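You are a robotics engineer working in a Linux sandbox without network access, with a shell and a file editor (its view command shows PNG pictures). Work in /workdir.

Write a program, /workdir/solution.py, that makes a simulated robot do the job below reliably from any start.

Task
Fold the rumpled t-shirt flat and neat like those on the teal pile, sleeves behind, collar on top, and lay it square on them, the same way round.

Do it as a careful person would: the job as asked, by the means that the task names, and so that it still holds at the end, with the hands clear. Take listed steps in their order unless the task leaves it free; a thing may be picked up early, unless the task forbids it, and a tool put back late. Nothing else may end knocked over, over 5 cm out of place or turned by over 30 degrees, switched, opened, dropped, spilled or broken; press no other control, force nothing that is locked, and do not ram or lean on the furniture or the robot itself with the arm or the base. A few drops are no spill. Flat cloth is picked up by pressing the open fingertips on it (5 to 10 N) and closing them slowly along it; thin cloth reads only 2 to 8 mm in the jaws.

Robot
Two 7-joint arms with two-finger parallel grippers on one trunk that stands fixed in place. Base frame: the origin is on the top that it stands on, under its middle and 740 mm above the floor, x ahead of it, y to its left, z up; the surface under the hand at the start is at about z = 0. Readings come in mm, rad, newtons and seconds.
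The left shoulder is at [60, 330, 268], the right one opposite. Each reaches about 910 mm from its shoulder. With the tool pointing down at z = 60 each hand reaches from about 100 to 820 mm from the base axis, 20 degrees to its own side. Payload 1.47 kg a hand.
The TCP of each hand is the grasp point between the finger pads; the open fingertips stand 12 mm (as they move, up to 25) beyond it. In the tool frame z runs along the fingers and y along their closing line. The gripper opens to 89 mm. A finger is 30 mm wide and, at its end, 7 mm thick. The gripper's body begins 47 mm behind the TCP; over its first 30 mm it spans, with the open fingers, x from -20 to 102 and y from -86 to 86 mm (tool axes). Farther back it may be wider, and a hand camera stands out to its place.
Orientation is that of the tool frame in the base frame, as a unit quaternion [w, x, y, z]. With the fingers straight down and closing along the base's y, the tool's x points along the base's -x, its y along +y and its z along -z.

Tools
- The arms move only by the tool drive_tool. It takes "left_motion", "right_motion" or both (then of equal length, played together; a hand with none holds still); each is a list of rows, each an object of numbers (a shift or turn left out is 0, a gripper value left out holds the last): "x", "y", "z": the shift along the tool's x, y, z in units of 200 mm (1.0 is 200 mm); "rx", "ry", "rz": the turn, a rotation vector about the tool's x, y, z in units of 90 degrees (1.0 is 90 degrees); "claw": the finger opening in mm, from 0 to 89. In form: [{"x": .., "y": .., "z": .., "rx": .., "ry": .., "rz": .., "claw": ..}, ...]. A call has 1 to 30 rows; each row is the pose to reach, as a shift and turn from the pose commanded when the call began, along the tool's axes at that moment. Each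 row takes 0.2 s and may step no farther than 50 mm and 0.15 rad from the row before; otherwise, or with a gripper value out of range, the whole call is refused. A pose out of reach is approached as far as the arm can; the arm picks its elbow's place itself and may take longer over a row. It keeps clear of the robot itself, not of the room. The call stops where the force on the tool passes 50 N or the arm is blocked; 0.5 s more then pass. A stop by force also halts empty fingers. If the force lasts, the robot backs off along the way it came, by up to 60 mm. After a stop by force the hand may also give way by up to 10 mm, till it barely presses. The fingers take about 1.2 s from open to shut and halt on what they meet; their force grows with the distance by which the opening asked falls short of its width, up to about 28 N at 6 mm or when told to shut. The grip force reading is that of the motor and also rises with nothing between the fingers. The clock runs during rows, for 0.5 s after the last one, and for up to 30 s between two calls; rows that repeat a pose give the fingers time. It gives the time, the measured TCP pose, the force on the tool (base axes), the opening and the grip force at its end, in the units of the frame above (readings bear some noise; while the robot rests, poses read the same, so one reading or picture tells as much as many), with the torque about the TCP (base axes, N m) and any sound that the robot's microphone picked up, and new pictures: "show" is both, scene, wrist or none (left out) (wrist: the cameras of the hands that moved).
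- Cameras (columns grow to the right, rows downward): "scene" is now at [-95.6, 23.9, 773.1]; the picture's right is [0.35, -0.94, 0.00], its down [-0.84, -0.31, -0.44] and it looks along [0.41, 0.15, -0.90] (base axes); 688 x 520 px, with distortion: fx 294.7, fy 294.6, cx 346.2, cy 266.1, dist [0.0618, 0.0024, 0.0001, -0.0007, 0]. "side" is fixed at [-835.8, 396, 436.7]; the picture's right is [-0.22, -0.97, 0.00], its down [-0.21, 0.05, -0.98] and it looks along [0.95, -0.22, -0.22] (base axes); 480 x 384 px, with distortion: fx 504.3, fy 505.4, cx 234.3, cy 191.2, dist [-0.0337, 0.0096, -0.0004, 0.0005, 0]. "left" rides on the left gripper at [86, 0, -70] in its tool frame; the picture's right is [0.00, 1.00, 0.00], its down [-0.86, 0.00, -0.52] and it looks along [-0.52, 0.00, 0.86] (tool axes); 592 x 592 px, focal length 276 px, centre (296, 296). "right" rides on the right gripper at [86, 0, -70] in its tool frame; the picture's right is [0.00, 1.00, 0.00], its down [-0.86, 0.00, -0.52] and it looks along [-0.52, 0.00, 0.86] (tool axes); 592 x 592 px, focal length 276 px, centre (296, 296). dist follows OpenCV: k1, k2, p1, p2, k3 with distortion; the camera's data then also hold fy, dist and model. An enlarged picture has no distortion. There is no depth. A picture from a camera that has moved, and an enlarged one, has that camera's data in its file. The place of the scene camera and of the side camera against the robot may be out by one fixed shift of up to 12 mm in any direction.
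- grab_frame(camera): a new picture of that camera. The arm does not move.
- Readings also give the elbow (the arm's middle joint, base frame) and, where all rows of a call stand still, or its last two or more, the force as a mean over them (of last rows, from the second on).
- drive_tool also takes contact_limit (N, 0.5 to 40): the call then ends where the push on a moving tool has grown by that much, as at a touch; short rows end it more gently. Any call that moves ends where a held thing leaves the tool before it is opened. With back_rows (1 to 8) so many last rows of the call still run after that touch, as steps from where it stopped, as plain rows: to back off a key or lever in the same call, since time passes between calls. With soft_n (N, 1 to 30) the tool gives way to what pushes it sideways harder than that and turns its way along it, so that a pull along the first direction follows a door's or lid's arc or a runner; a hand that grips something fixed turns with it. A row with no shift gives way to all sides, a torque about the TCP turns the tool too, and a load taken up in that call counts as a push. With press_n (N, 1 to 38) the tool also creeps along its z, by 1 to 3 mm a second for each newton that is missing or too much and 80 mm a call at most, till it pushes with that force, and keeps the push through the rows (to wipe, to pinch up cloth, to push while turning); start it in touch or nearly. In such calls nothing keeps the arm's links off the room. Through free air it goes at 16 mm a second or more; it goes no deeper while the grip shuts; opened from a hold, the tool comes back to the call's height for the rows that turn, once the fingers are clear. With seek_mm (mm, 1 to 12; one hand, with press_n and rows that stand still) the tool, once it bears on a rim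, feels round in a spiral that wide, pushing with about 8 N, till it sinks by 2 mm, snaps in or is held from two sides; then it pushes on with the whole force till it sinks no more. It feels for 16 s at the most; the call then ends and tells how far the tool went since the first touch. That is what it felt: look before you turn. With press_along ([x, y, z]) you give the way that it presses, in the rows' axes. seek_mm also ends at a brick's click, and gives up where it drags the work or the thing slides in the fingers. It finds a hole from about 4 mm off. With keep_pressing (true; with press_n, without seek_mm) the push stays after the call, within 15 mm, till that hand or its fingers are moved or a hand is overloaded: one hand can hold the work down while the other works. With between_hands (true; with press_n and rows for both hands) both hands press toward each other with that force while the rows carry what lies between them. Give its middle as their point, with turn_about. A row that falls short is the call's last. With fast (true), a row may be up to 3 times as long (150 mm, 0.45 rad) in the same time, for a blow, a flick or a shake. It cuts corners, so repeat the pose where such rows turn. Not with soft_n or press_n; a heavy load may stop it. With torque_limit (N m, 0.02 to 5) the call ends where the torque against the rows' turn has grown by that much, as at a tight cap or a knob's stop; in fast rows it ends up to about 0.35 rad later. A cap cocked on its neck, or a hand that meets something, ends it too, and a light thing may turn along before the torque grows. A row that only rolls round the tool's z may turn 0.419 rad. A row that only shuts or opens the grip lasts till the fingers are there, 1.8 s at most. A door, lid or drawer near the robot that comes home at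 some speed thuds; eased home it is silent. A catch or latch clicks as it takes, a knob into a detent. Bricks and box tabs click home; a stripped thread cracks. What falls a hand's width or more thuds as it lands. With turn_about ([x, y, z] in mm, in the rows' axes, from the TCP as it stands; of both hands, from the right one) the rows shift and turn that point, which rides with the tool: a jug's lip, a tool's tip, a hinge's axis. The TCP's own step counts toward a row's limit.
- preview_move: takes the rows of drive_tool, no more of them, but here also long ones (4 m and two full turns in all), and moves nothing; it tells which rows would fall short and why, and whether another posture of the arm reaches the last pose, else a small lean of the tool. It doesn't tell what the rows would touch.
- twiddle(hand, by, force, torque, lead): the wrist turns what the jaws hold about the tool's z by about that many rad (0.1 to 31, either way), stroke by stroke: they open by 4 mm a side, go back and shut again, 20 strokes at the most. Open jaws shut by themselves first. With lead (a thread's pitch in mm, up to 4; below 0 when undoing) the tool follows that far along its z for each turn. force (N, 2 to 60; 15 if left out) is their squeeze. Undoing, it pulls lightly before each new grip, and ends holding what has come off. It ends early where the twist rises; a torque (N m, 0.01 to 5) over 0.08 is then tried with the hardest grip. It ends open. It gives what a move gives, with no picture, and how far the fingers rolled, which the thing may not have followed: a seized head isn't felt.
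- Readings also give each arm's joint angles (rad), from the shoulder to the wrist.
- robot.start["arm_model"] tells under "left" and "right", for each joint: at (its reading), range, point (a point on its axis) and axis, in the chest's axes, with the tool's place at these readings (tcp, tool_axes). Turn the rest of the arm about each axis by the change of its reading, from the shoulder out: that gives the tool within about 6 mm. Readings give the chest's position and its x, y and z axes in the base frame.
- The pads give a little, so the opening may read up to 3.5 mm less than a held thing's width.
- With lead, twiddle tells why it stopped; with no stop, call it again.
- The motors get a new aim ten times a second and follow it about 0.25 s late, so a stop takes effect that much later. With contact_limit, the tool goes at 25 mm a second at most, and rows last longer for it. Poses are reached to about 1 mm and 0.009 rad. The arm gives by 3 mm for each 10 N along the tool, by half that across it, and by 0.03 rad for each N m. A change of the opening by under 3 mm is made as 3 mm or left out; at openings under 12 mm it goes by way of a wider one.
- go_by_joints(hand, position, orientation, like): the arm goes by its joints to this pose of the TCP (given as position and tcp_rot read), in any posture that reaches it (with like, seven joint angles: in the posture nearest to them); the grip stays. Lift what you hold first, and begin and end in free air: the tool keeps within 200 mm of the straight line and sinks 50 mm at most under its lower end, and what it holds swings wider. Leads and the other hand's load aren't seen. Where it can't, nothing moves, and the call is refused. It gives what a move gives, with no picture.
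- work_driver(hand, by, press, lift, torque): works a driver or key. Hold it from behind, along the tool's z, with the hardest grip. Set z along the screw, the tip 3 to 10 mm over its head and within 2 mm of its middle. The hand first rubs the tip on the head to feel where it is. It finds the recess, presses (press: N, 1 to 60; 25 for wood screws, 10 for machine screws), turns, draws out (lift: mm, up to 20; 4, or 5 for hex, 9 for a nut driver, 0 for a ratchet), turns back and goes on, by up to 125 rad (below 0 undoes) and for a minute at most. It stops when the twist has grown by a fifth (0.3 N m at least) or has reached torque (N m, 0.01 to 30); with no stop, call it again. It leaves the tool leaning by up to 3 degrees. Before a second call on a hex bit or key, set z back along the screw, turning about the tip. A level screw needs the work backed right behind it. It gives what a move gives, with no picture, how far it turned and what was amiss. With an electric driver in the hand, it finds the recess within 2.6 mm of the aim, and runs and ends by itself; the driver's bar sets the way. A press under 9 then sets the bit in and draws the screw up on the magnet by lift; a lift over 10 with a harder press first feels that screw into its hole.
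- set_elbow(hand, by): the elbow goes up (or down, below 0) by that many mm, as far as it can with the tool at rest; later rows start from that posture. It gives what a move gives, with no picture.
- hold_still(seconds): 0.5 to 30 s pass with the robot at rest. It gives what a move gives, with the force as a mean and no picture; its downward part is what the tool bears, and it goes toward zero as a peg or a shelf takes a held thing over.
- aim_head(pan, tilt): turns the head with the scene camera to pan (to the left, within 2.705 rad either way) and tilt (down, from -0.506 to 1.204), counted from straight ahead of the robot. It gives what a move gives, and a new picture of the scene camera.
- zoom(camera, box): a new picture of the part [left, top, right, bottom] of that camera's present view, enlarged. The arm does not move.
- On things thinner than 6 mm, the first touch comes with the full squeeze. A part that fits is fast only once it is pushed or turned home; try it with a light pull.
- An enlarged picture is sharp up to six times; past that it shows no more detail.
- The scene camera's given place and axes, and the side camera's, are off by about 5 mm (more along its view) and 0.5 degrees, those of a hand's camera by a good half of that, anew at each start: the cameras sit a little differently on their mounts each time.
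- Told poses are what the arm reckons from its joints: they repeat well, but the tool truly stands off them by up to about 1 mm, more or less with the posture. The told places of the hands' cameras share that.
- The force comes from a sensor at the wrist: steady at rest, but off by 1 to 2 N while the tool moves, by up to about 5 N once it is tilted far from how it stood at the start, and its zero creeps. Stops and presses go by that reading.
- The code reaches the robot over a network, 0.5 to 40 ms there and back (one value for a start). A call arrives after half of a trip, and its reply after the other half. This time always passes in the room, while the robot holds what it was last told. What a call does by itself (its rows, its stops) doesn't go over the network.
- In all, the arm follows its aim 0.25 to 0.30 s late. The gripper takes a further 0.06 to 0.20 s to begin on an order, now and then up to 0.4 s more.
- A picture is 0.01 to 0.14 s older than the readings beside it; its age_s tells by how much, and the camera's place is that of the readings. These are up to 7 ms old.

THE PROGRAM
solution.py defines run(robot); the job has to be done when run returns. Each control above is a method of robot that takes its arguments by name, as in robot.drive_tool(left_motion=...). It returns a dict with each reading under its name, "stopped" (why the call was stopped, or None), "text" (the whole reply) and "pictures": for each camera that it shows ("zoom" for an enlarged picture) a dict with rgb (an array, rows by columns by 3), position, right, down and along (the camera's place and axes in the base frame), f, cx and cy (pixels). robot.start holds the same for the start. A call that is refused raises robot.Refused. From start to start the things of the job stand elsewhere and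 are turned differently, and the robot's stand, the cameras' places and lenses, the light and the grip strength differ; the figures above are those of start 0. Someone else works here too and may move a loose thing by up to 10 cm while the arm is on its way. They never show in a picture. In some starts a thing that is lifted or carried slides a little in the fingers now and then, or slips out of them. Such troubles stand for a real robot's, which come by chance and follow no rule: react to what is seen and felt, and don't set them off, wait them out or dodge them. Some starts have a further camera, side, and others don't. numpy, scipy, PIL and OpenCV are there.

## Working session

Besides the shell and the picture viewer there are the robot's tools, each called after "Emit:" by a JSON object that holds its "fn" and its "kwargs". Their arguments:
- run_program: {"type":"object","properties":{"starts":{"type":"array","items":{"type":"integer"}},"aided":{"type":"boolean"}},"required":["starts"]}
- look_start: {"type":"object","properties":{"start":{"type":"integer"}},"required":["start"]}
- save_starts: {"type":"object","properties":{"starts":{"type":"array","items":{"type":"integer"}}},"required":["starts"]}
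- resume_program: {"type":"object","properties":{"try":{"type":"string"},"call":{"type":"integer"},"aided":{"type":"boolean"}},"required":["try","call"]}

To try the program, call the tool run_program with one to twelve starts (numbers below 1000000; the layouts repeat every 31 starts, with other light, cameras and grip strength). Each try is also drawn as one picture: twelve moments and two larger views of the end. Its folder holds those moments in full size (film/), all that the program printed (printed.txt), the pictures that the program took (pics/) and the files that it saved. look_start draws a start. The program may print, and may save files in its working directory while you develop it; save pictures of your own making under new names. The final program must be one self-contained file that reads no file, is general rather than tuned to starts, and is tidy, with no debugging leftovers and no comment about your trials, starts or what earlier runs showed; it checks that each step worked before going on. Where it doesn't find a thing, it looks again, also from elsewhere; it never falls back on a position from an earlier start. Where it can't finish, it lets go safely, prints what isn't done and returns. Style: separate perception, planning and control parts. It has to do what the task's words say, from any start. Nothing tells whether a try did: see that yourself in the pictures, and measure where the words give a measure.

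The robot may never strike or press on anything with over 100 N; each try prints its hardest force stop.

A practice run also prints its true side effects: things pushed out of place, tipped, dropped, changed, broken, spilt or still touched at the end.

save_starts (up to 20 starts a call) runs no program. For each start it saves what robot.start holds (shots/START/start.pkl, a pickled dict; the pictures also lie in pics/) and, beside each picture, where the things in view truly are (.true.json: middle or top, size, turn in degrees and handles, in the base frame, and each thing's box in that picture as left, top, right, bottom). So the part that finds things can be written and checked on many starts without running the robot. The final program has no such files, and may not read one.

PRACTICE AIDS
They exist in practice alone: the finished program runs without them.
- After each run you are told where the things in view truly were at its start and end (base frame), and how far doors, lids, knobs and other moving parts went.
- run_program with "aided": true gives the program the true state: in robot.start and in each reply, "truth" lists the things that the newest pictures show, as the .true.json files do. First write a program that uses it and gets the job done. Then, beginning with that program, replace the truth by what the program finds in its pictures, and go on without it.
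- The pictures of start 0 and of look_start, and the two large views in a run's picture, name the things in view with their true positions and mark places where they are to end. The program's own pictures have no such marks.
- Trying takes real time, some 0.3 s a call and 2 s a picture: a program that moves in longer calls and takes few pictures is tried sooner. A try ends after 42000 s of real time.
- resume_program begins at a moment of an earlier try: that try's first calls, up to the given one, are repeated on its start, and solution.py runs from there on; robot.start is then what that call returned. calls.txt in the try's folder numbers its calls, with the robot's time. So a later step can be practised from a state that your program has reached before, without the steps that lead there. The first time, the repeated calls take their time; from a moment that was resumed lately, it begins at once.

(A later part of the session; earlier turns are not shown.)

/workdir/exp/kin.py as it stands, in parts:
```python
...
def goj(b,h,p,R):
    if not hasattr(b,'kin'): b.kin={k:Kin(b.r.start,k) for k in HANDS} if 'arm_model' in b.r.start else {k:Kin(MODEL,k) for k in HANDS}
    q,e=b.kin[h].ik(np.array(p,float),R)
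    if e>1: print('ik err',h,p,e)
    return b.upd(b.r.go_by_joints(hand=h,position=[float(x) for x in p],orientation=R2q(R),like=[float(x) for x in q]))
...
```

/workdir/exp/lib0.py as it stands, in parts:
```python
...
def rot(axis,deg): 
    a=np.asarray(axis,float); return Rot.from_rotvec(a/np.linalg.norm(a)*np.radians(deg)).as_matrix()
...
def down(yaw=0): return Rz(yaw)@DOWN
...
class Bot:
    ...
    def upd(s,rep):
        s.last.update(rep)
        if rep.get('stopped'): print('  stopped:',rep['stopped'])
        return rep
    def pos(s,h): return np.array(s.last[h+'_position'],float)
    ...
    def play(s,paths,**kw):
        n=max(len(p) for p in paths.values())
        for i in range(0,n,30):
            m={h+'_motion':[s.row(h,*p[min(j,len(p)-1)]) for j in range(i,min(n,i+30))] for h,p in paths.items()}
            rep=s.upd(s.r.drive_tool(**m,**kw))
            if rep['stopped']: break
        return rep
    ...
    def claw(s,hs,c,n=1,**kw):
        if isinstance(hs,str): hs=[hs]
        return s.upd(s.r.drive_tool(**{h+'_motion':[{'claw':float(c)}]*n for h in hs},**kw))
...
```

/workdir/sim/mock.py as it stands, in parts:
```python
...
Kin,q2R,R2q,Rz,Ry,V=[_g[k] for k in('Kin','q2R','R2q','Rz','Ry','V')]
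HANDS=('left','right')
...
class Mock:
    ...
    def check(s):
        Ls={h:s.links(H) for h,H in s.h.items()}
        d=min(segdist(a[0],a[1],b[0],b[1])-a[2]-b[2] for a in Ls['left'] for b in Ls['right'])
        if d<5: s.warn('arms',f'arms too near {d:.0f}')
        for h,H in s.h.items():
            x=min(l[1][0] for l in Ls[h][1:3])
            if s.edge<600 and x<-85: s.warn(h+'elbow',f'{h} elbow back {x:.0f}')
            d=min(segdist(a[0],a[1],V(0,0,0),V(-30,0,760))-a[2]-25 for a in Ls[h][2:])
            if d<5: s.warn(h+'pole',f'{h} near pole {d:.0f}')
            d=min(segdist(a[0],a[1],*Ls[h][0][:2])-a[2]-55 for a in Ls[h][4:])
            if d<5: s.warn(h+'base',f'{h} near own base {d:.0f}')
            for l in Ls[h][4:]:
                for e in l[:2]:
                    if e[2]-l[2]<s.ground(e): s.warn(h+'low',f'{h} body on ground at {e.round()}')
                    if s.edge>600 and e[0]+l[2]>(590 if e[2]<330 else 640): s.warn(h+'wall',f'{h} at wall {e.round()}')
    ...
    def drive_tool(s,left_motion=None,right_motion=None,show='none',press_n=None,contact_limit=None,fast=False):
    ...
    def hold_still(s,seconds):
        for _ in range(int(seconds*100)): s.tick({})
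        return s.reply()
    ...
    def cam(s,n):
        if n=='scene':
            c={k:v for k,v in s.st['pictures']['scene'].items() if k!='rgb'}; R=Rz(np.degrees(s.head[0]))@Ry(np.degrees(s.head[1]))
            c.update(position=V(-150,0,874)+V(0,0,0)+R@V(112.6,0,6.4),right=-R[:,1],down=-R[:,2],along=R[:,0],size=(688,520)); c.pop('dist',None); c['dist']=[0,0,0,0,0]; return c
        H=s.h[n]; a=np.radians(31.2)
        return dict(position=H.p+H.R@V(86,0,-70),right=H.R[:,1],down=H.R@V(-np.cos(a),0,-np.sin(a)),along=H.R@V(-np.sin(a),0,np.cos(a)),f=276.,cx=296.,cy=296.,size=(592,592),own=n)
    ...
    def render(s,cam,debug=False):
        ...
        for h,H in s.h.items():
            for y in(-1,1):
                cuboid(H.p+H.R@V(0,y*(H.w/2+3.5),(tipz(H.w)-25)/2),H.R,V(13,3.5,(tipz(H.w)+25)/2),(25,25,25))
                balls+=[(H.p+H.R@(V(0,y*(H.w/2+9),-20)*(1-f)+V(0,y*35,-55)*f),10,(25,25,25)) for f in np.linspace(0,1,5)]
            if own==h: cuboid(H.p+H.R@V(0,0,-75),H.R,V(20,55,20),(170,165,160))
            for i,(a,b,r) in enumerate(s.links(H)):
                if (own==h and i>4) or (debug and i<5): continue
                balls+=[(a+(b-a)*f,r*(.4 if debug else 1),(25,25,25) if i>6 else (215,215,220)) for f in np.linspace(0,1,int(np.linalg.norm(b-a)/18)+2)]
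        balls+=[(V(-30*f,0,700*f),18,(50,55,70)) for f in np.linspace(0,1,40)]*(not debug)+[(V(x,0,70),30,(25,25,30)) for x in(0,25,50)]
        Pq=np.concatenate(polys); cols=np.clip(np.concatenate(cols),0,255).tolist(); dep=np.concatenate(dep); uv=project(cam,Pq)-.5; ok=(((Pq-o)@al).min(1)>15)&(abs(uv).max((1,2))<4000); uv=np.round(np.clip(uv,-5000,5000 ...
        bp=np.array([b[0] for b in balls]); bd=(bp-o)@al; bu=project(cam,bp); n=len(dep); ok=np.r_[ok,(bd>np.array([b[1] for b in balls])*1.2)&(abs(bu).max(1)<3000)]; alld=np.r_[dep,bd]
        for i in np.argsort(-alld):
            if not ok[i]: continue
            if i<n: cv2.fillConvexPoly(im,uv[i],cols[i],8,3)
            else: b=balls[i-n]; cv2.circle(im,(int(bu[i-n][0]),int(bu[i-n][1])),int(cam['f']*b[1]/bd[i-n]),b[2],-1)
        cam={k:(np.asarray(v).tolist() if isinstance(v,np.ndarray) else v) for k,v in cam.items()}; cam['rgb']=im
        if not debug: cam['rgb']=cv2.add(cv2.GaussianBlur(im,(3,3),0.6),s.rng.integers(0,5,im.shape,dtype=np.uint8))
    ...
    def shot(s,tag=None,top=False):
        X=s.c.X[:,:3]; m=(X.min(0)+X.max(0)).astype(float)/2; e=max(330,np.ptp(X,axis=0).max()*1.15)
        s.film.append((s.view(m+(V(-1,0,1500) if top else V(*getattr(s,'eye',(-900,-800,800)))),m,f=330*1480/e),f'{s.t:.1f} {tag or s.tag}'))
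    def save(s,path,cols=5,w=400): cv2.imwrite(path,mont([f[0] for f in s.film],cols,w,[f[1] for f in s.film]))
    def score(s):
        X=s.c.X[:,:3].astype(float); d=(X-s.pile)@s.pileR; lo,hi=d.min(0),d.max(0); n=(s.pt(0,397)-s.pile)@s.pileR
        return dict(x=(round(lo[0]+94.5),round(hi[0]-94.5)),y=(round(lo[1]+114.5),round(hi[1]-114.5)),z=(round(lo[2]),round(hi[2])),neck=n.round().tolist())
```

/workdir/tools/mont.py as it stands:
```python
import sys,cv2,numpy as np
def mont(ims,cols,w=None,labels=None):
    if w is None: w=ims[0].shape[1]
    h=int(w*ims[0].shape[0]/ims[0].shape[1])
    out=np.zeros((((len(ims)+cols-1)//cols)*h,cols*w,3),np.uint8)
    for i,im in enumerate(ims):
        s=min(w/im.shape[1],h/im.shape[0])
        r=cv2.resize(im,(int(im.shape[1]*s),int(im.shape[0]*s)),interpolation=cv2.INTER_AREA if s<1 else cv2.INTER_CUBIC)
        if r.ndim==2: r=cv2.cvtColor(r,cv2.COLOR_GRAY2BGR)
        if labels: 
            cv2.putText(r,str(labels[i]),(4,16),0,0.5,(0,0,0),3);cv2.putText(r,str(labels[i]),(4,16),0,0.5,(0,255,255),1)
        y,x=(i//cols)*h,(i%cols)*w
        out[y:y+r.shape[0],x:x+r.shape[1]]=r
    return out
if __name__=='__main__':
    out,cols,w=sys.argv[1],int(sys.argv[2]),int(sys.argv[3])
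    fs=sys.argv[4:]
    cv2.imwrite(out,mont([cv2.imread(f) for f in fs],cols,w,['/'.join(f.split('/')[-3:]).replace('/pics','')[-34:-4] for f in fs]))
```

View /workdir/view/a.png

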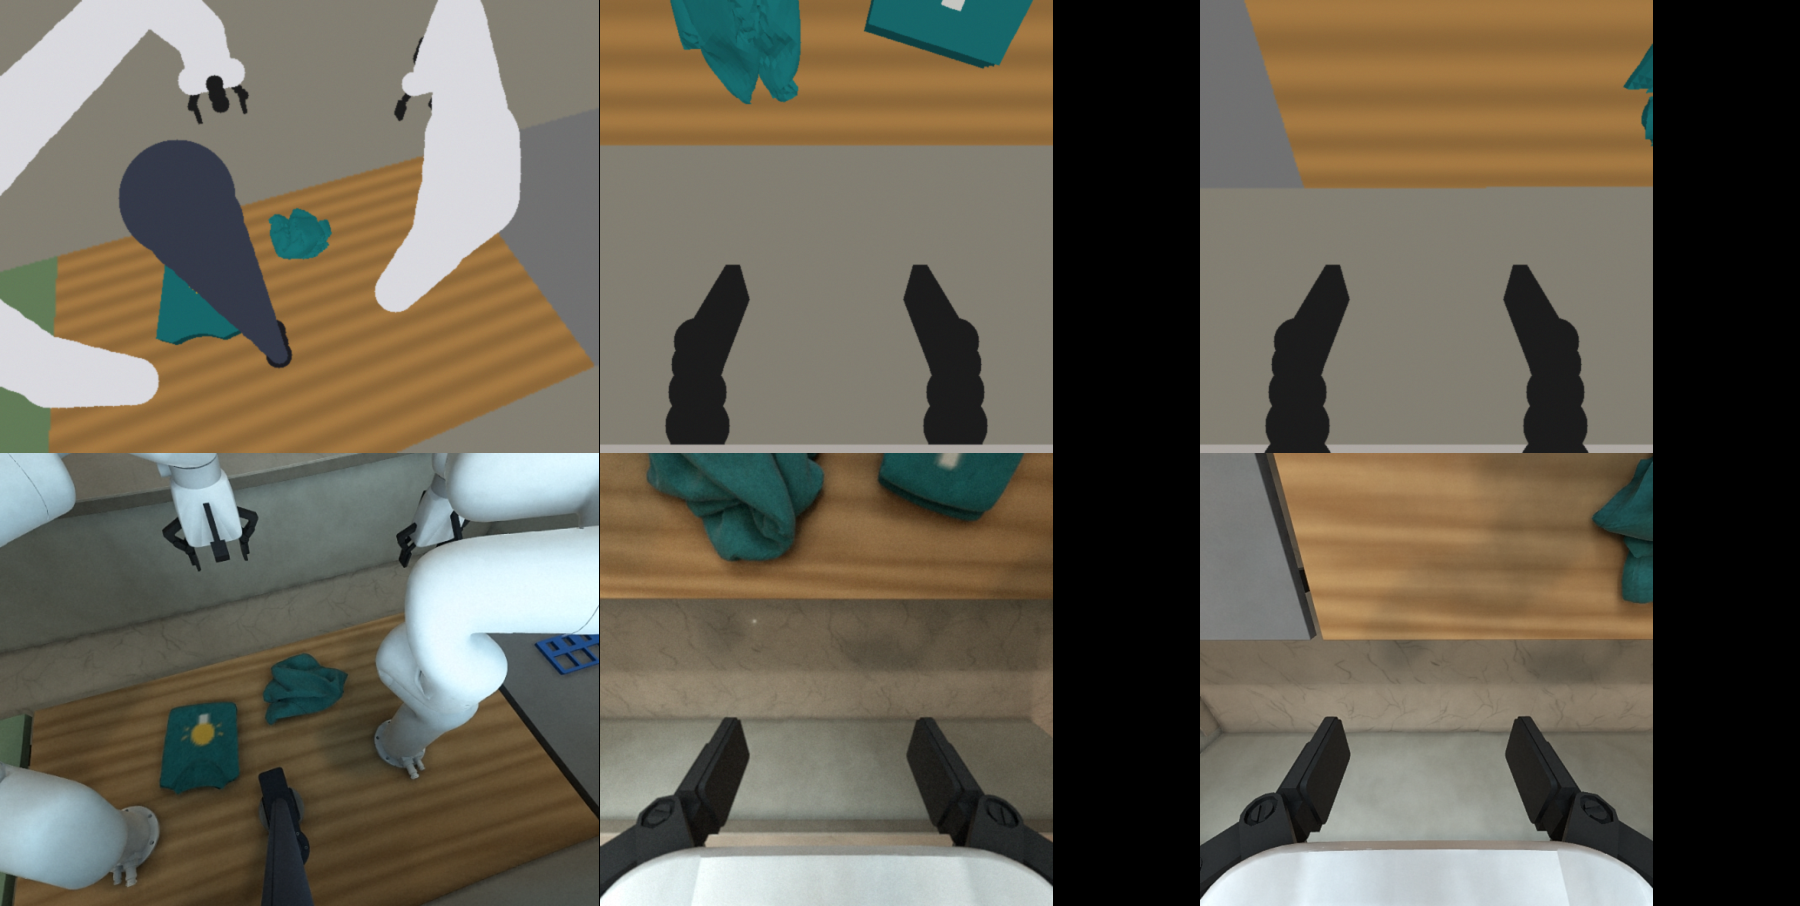

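```bash
cd /workdir/sim && python - <<'E'
s=open('mock.py').read()
s=s.replace("V(-150,0,874)+V(0,0,0)+R@V(112.6,0,6.4)","V(-160,0,857.2)+R@V(105.8,0,25.1)")
s=s.replace("V(0,0,0),V(-30,0,760))","V(0,0,0),V(-150,0,780))").replace("(V(-30*f,0,700*f),18,","(V(-140*f,0,730*f),16,")
open('mock.py','w').write(s)
E
cat > ctl.py <<'E'
import numpy as np, cv2
exec(open('/workdir/exp/lib0.py').read()); exec(open('/workdir/exp/kin.py').read())
SG={'left':1,'right':-1}; OTHER={'left':'right','right':'left'}
def unit(v): v=np.asarray(v,float); return v/max(np.linalg.norm(v),1e-9)
def P3(p,z): return V(p[0],p[1],z)
def ori(yaw,lean=(0,0)):
    l=np.array(lean,float); n=np.linalg.norm(l)
    return (rot([l[1],-l[0],0],n) if n>1e-6 else np.eye(3))@down(yaw)
def azim(h,p): return np.degrees(np.arctan2(p[1]-330*SG[h],p[0]-60))
def pick_yaw(h,p,c,away=None,margin=16):
    az=azim(h,p); a=np.degrees(np.arctan2(c[1],c[0]))-90; best=None
    for k in range(-2,5):
        y=a+180*k; yc=np.clip(y,az+margin,az+360-margin); cost=abs(y-az-180)/180+abs(y-yc)/8
        if away is not None: cost-=1.5*down(y)[:2,0]@unit(away[:2])
        if best is None or cost<best[0]: best=(cost,yc)
    return best[1]
def reach_lean(h,p):
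    d=np.array(p[:2])-V(60,330*SG[h]); r=np.linalg.norm(d)
    if r<255: return -d/r*min(35,np.degrees((255-r)/200))
    if r>690: return d/r*min(50,np.degrees((r-690)/170))
    return V(0,0)
class Ctl(Bot):
    def __init__(s,robot): super().__init__(robot); s.kin={k:Kin(robot.start,k) for k in HANDS}
    def par(s,h):
        R=s.R(h); z=R[:,2]; lean=unit(z[:2])*np.degrees(np.arccos(np.clip(-z[2],-1,1))); x=(ori(0,lean)@down(0).T).T@R[:,0]
        y=np.degrees(np.arctan2(-x[1],-x[0])); az=azim(h,s.pos(h)); return np.array([az+(y-az)%360,*lean])
    def jgo(s,h,p,yaw,lean=(0,0)): goj(s,h,p,ori(yaw,lean))
    def mv(s,step=48,turn=8.0,**kw):
        goals={h:(kw[h] if isinstance(kw[h],list) else [kw[h]]) for h in HANDS if kw.get(h) is not None}
        for h in HANDS: kw.pop(h,None)
        cur={h:(s.pos(h),s.par(h)) for h in goals}; out={h:[] for h in goals}
        for k in range(max(len(g) for g in goals.values())):
            n=1; seg={}
            for h,g in goals.items():
                w=g[k] if k<len(g) else {}
                p=np.array(w.get('p',cur[h][0]),float); a=np.array([w.get('yaw',cur[h][1][0]),*w.get('lean',cur[h][1][1:])],float)
                n=max(n,w.get('n',1),int(np.ceil(np.linalg.norm(p-cur[h][0])/w.get('step',step))),int(np.ceil((abs(a[0]-cur[h][1][0])**2+np.sum((a[1:]-cur[h][1][1:])**2))**.5/turn*1.05))); seg[h]=(p,a,w.get('claw'))
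            for h,(p,a,c) in seg.items():
                for i in range(1,n+1):
                    ai=cur[h][1]+(a-cur[h][1])*i/n
                    out[h].append((cur[h][0]+(p-cur[h][0])*i/n,ori(ai[0],ai[1:]),c))
                cur[h]=(p,a)
        return s.play(out,**kw)
    def pinch(s,pts,cs,w=40,z0=0,above=80,yaws=None,leans=None):
        hs=list(pts); g={}
        for h in hs:
            p=V(*pts[h][:2],0); cur=s.pos(h); ln=(leans or {}).get(h,reach_lean(h,p))
            y=(yaws or {}).get(h) or pick_yaw(h,p,cs[h],p[:2]-pts[OTHER[h]][:2] if len(hs)==2 else None); z=ori(y,ln)[:,2]
            tip=p+V(0,0,z0+3+15*np.sin(np.radians(np.linalg.norm(ln))))-z*24
            g[h]=[dict(p=V(cur[0],cur[1],max(cur[2],above+30))),dict(p=tip+V(0,0,above),yaw=y,lean=ln,claw=w),dict(p=tip+V(0,0,4),step=35)]
        s.mv(**g)
        rows=[{'claw':float(w)}]*2+[{'claw':float(c)} for c in (w*.75,w*.5,w*.25,0)]
        s.upd(s.r.drive_tool(**{h+'_motion':rows for h in hs},press_n=7))
    def release(s,hs,w=40,up=80):
        s.claw(hs,w); s.mv(**{h:dict(p=s.pos(h)+V(0,0,up)) for h in hs})
def flat(centre,heading,face_up):
    def f(c):
        X=c.R.copy(); X[:,1]-=206; X[:,0]*=1 if face_up else -1; X[:,:3]=X[:,:3]@Rz(heading-90).T+V(*centre,2); return X
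    return f
E
cat > s1.py <<'E'
import sys,time; from mock import *; from ctl import *
lg=float(sys.argv[1]); t0=time.time()
m=Mock(7,film=0.7,state=flat((350,150),180,False),lg=lg); b=Ctl(m); m.pile[:]=(268,-238,0)
b.jgo('left',V(450,330,200),270); b.jgo('right',V(450,-30,200),90); m.film=[]
C=150
P={h:V(545,C+SG[h]*140) for h in HANDS}; m.tag='hem'
b.pinch(P,{h:V(1,0) for h in HANDS}); print(b.last['left_opening'],b.last['right_opening'])
W=141
b.mv(**{h:[dict(p=V(400,C+SG[h]*W,300)),dict(p=V(300,C+SG[h]*W,470))] for h in HANDS}); m.hold_still(1)
m.tag='lay'
b.mv(**{h:[dict(p=V(225,C+SG[h]*W,440)),dict(p=V(300,C+SG[h]*W,380)),dict(p=V(460,C+SG[h]*W,225)),dict(p=V(430,C+SG[h]*W,170)),dict(p=V(290,C+SG[h]*W,42))] for h in HANDS})
b.release(HANDS); m.shot('top',True)
m.save('/workdir/view/a.png'); print(time.time()-t0)
E
python s1.py 12
```

```text
   MOCK t=7.4 left at wall [564. 297. 198.]
   MOCK t=7.4 right at wall [564.   3. 198.]
   MOCK t=8.7 left at wall [580. 290. 102.]
   MOCK t=8.7 right at wall [580.  10. 102.]
3.4 3.4
   MOCK t=10.7 left at wall [568. 290. 123.]
   MOCK t=10.7 right at wall [568.  10. 123.]
4.595825672149658
```

View /workdir/view/a.png

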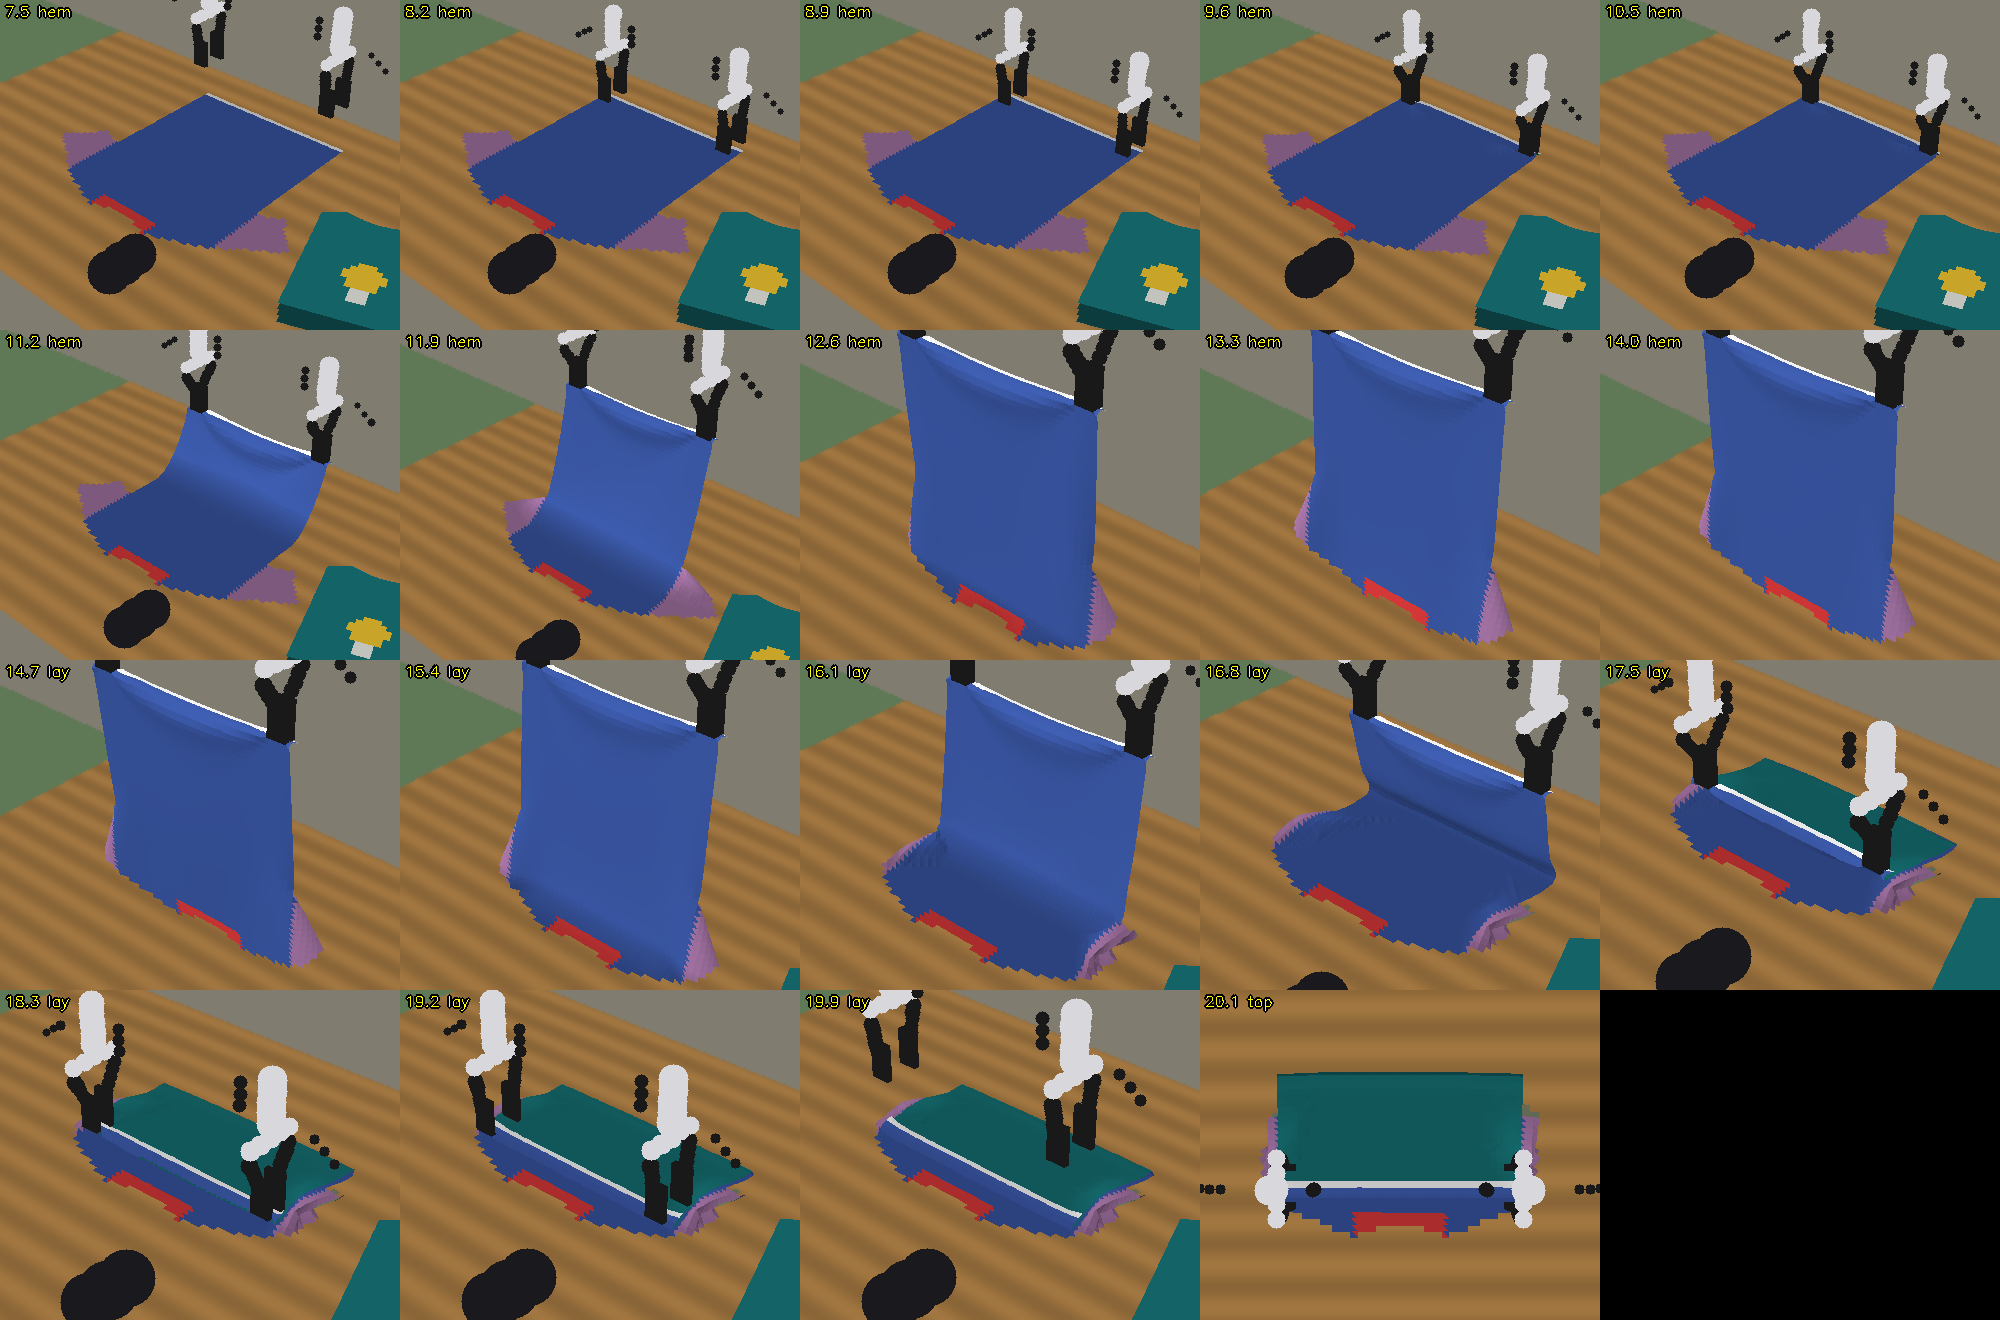

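```bash
cd /workdir/sim && cat >> ctl.py <<'E'
def foldmap(X,ax,pos,sgn,zc):
    # bend everything beyond pos (direction sgn) round a roll whose axis is at height zc (below the cloth)
    d=(X[:,ax]-pos)*sgn; m=d>0; r=X[m,2]-zc; r0=np.median(r); th=np.minimum(d[m]/r0,np.pi)
    X[m,ax]=pos+sgn*(r*np.sin(th)-np.maximum(d[m]-np.pi*r0,0)); X[m,2]=zc+r*np.cos(th)
def pack(centre,heading,kind,top=215,half=88):
    def f(c):
        X=c.R.copy().astype(float); X[:,2]=0
        if kind=='a': foldmap(X,1,412-top,-1,-3.5)
        if kind!='half':
            z=X[:,2].min(); foldmap(X,0,half,1,z-3.5); m=c.R[:,0]<0; Y=X[m]; foldmap(Y,0,-half+3,-1,z-6.7); X[m]=Y
        if kind in('b','half'): foldmap(X,1,412-top,-1,X[:,2].min()-3.5)
        X[:,1]-=297 if kind!='strip' else 206; X[:,2]-=X[:,2].min(); X[:,:3]=X[:,:3]@Rz(heading-90).T+V(*centre,2); return X
    return f
E
cat > s2.py <<'E'
import sys,time; from mock import *; from ctl import *
film=[]
for kind,lg in(('b',10),('b',16),('a',10),('a',16)):
    m=Mock(5,state=pack((330,-200),180,kind),lg=lg); b=Ctl(m); m.still=0; m.hold_still(1)
    h='right'; b.jgo('left',V(400,330,300),270); b.jgo(h,V(330,-200,200),90); m.shot(f'{kind} {lg}',True)
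    n=m.pt(0,397); b.pinch({h:n[:2]+V(22,0)},{h:V(1,0)},w=65); print(b.last['right_opening'])
    b.mv(right=[dict(p=V(330,-200,200)),dict(p=V(330,-200,320))]); m.hold_still(.7); m.shot(); m.eye=(900,-800,500); m.shot(); m.eye=(-900,-800,800)
    u=m.pileR[:,1]; c=m.pile; y=pick_yaw(h,c,u)
    b.mv(right=[dict(p=P3(c-u*110,310),yaw=y),dict(p=P3(c-u*110,262),n=3),dict(p=P3(c-u*40,215)),dict(p=P3(c+u*80,85))]); b.release([h],w=55); m.shot(); m.shot('',True); print(m.score()); film+=m.film
m.film=film; m.save('/workdir/view/a.png')
E
python s2.py
```

```text
   MOCK t=6.7 right elbow back -87
7.0
{'x': (-56, -28), 'y': (-106, 3), 'z': (2, 90), 'neck': [-16.0, 81.0, 47.0]}
   MOCK t=6.7 right elbow back -87
6.9
{'x': (-49, -14), 'y': (-137, -1), 'z': (2, 105), 'neck': [10.0, 52.0, 53.0]}
   MOCK t=6.7 right elbow back -87
7.9
{'x': (-6, 11), 'y': (-4, -34), 'z': (35, 92), 'neck': [-2.0, 67.0, 54.0]}
   MOCK t=6.7 right elbow back -87
7.4
{'x': (-37, 30), 'y': (1, 9), 'z': (12, 72), 'neck': [-10.0, 96.0, 44.0]}
```

View /workdir/view/a.png

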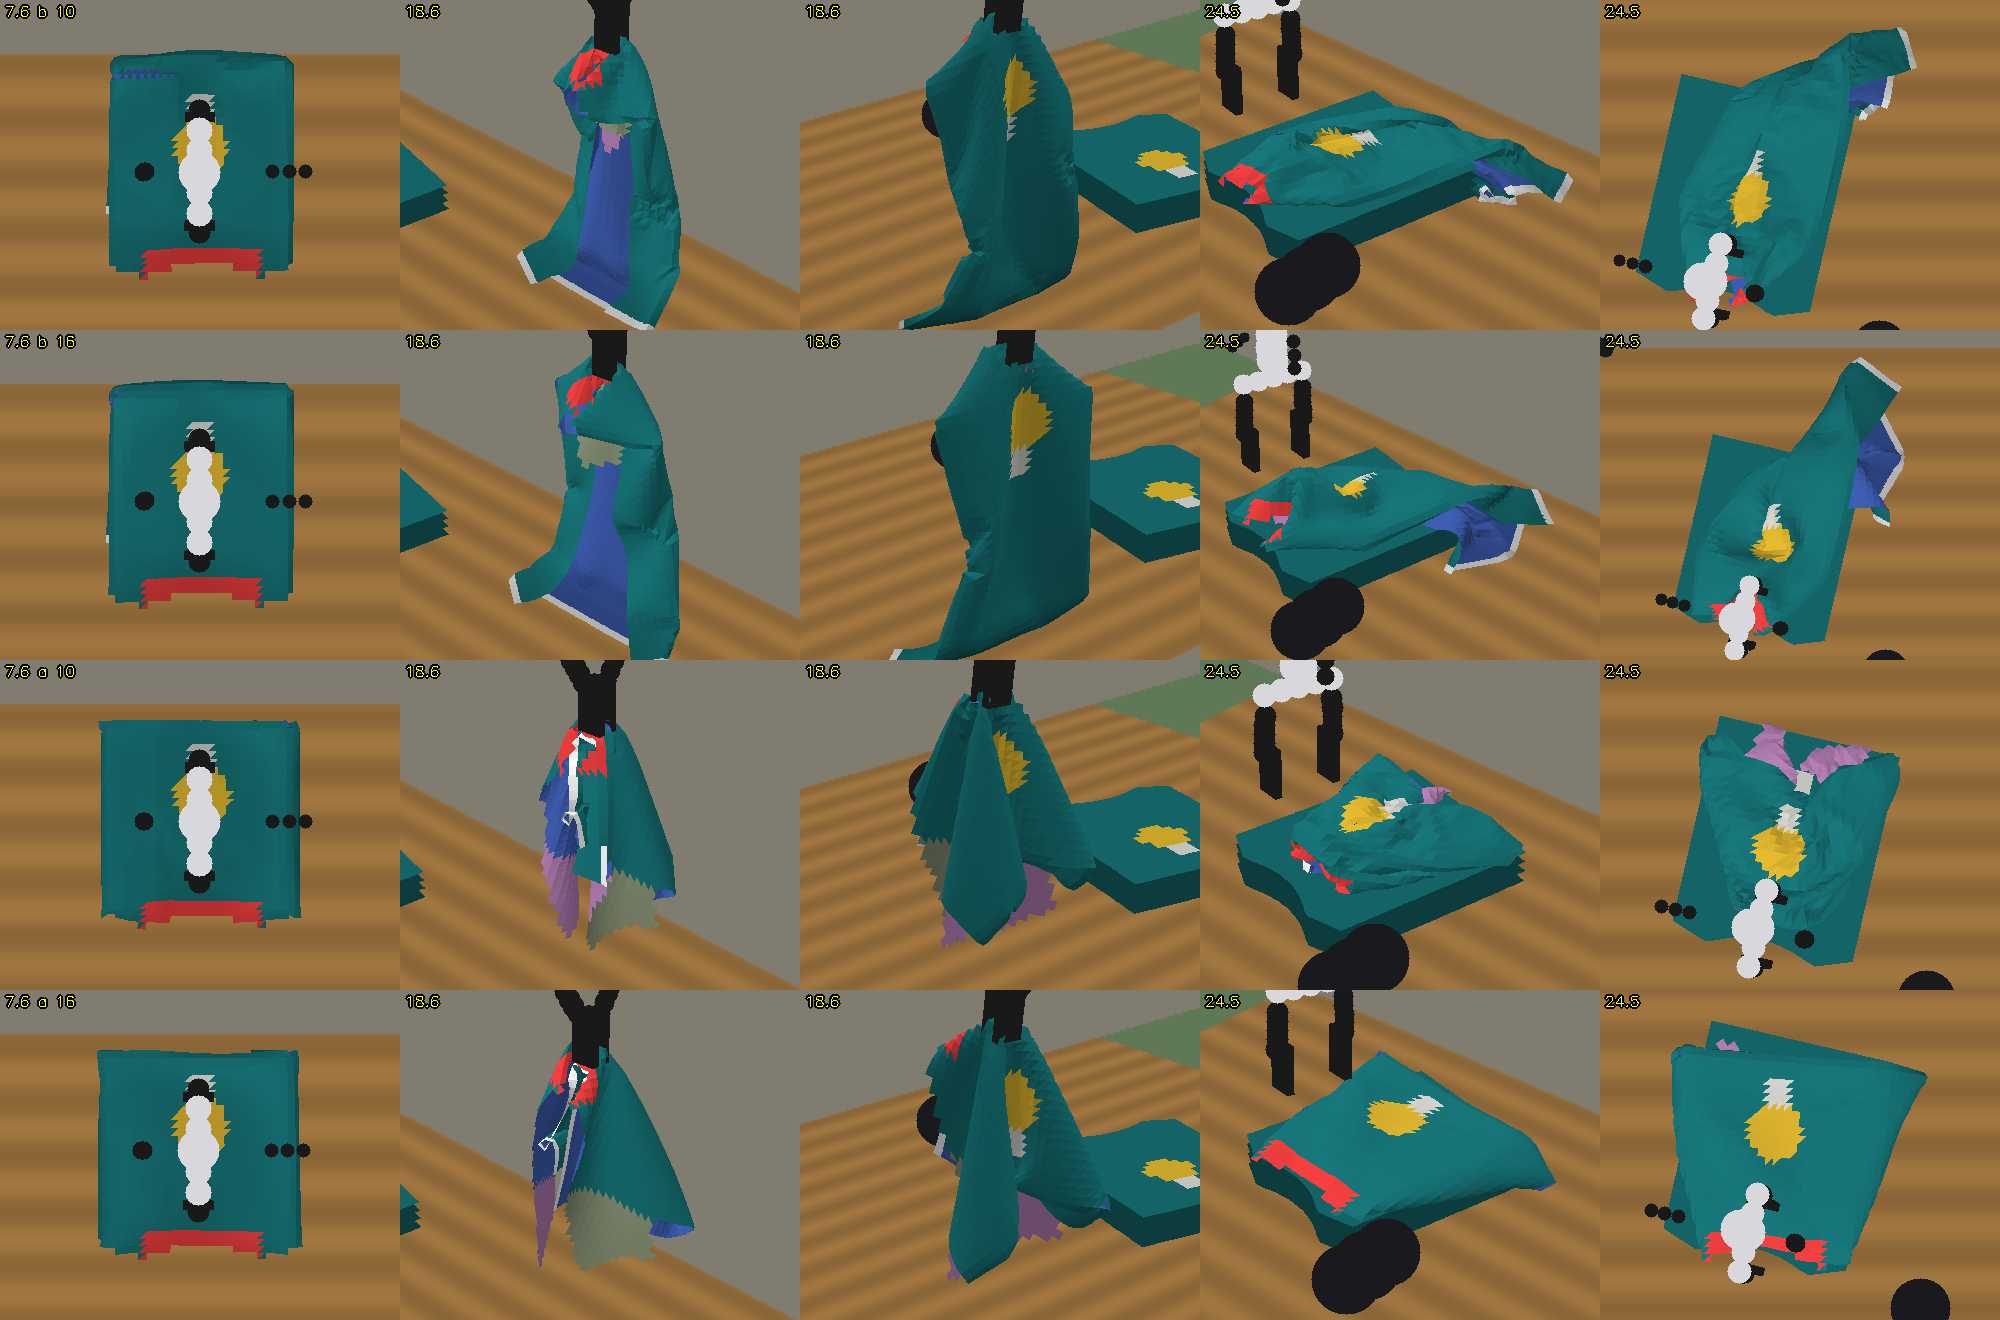

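```bash
cd /workdir; ls; ls sim exp cmd tools runs; wc -l sim/*.py exp/*.py tools/*.py
```

```text
cmd
exp
pics
runs
shots
sim
solution.py
start0
tools
view
cmd:
001.py
002.py
IDLE

exp:
e1.py
e2.py
e3.py
harness.py
kin.py
lib0.py
prim.py
prim2.py

runs:
002_start1
004_start7
005_start2
005_start4
005_start7
006_start7
007_start1
007_start104
007_start106
007_start11
007_start13
007_start2
007_start33
007_start42
007_start44
007_start7
007_start73
007_start75
008_start1
008_start11
008_start13
008_start19
008_start30
008_start38
008_start42
008_start44
008_start61
008_start7
008_start73
008_start75

sim:
cache
cloth.py
ctl.py
jit.py
mock.py
s1.py
s2.py
t0.py

tools:
dry.py
geo.py
mont.py
  168 sim/cloth.py
   72 sim/ctl.py
  165 sim/jit.py
  264 sim/mock.py
   13 sim/s1.py
   10 sim/s2.py
    9 sim/t0.py
   16 exp/e1.py
   17 exp/e2.py
    6 exp/e3.py
   22 exp/harness.py
   44 exp/kin.py
   73 exp/lib0.py
   34 exp/prim.py
   78 exp/prim2.py
   26 tools/dry.py
   29 tools/geo.py
   18 tools/mont.py
 1064 total
```

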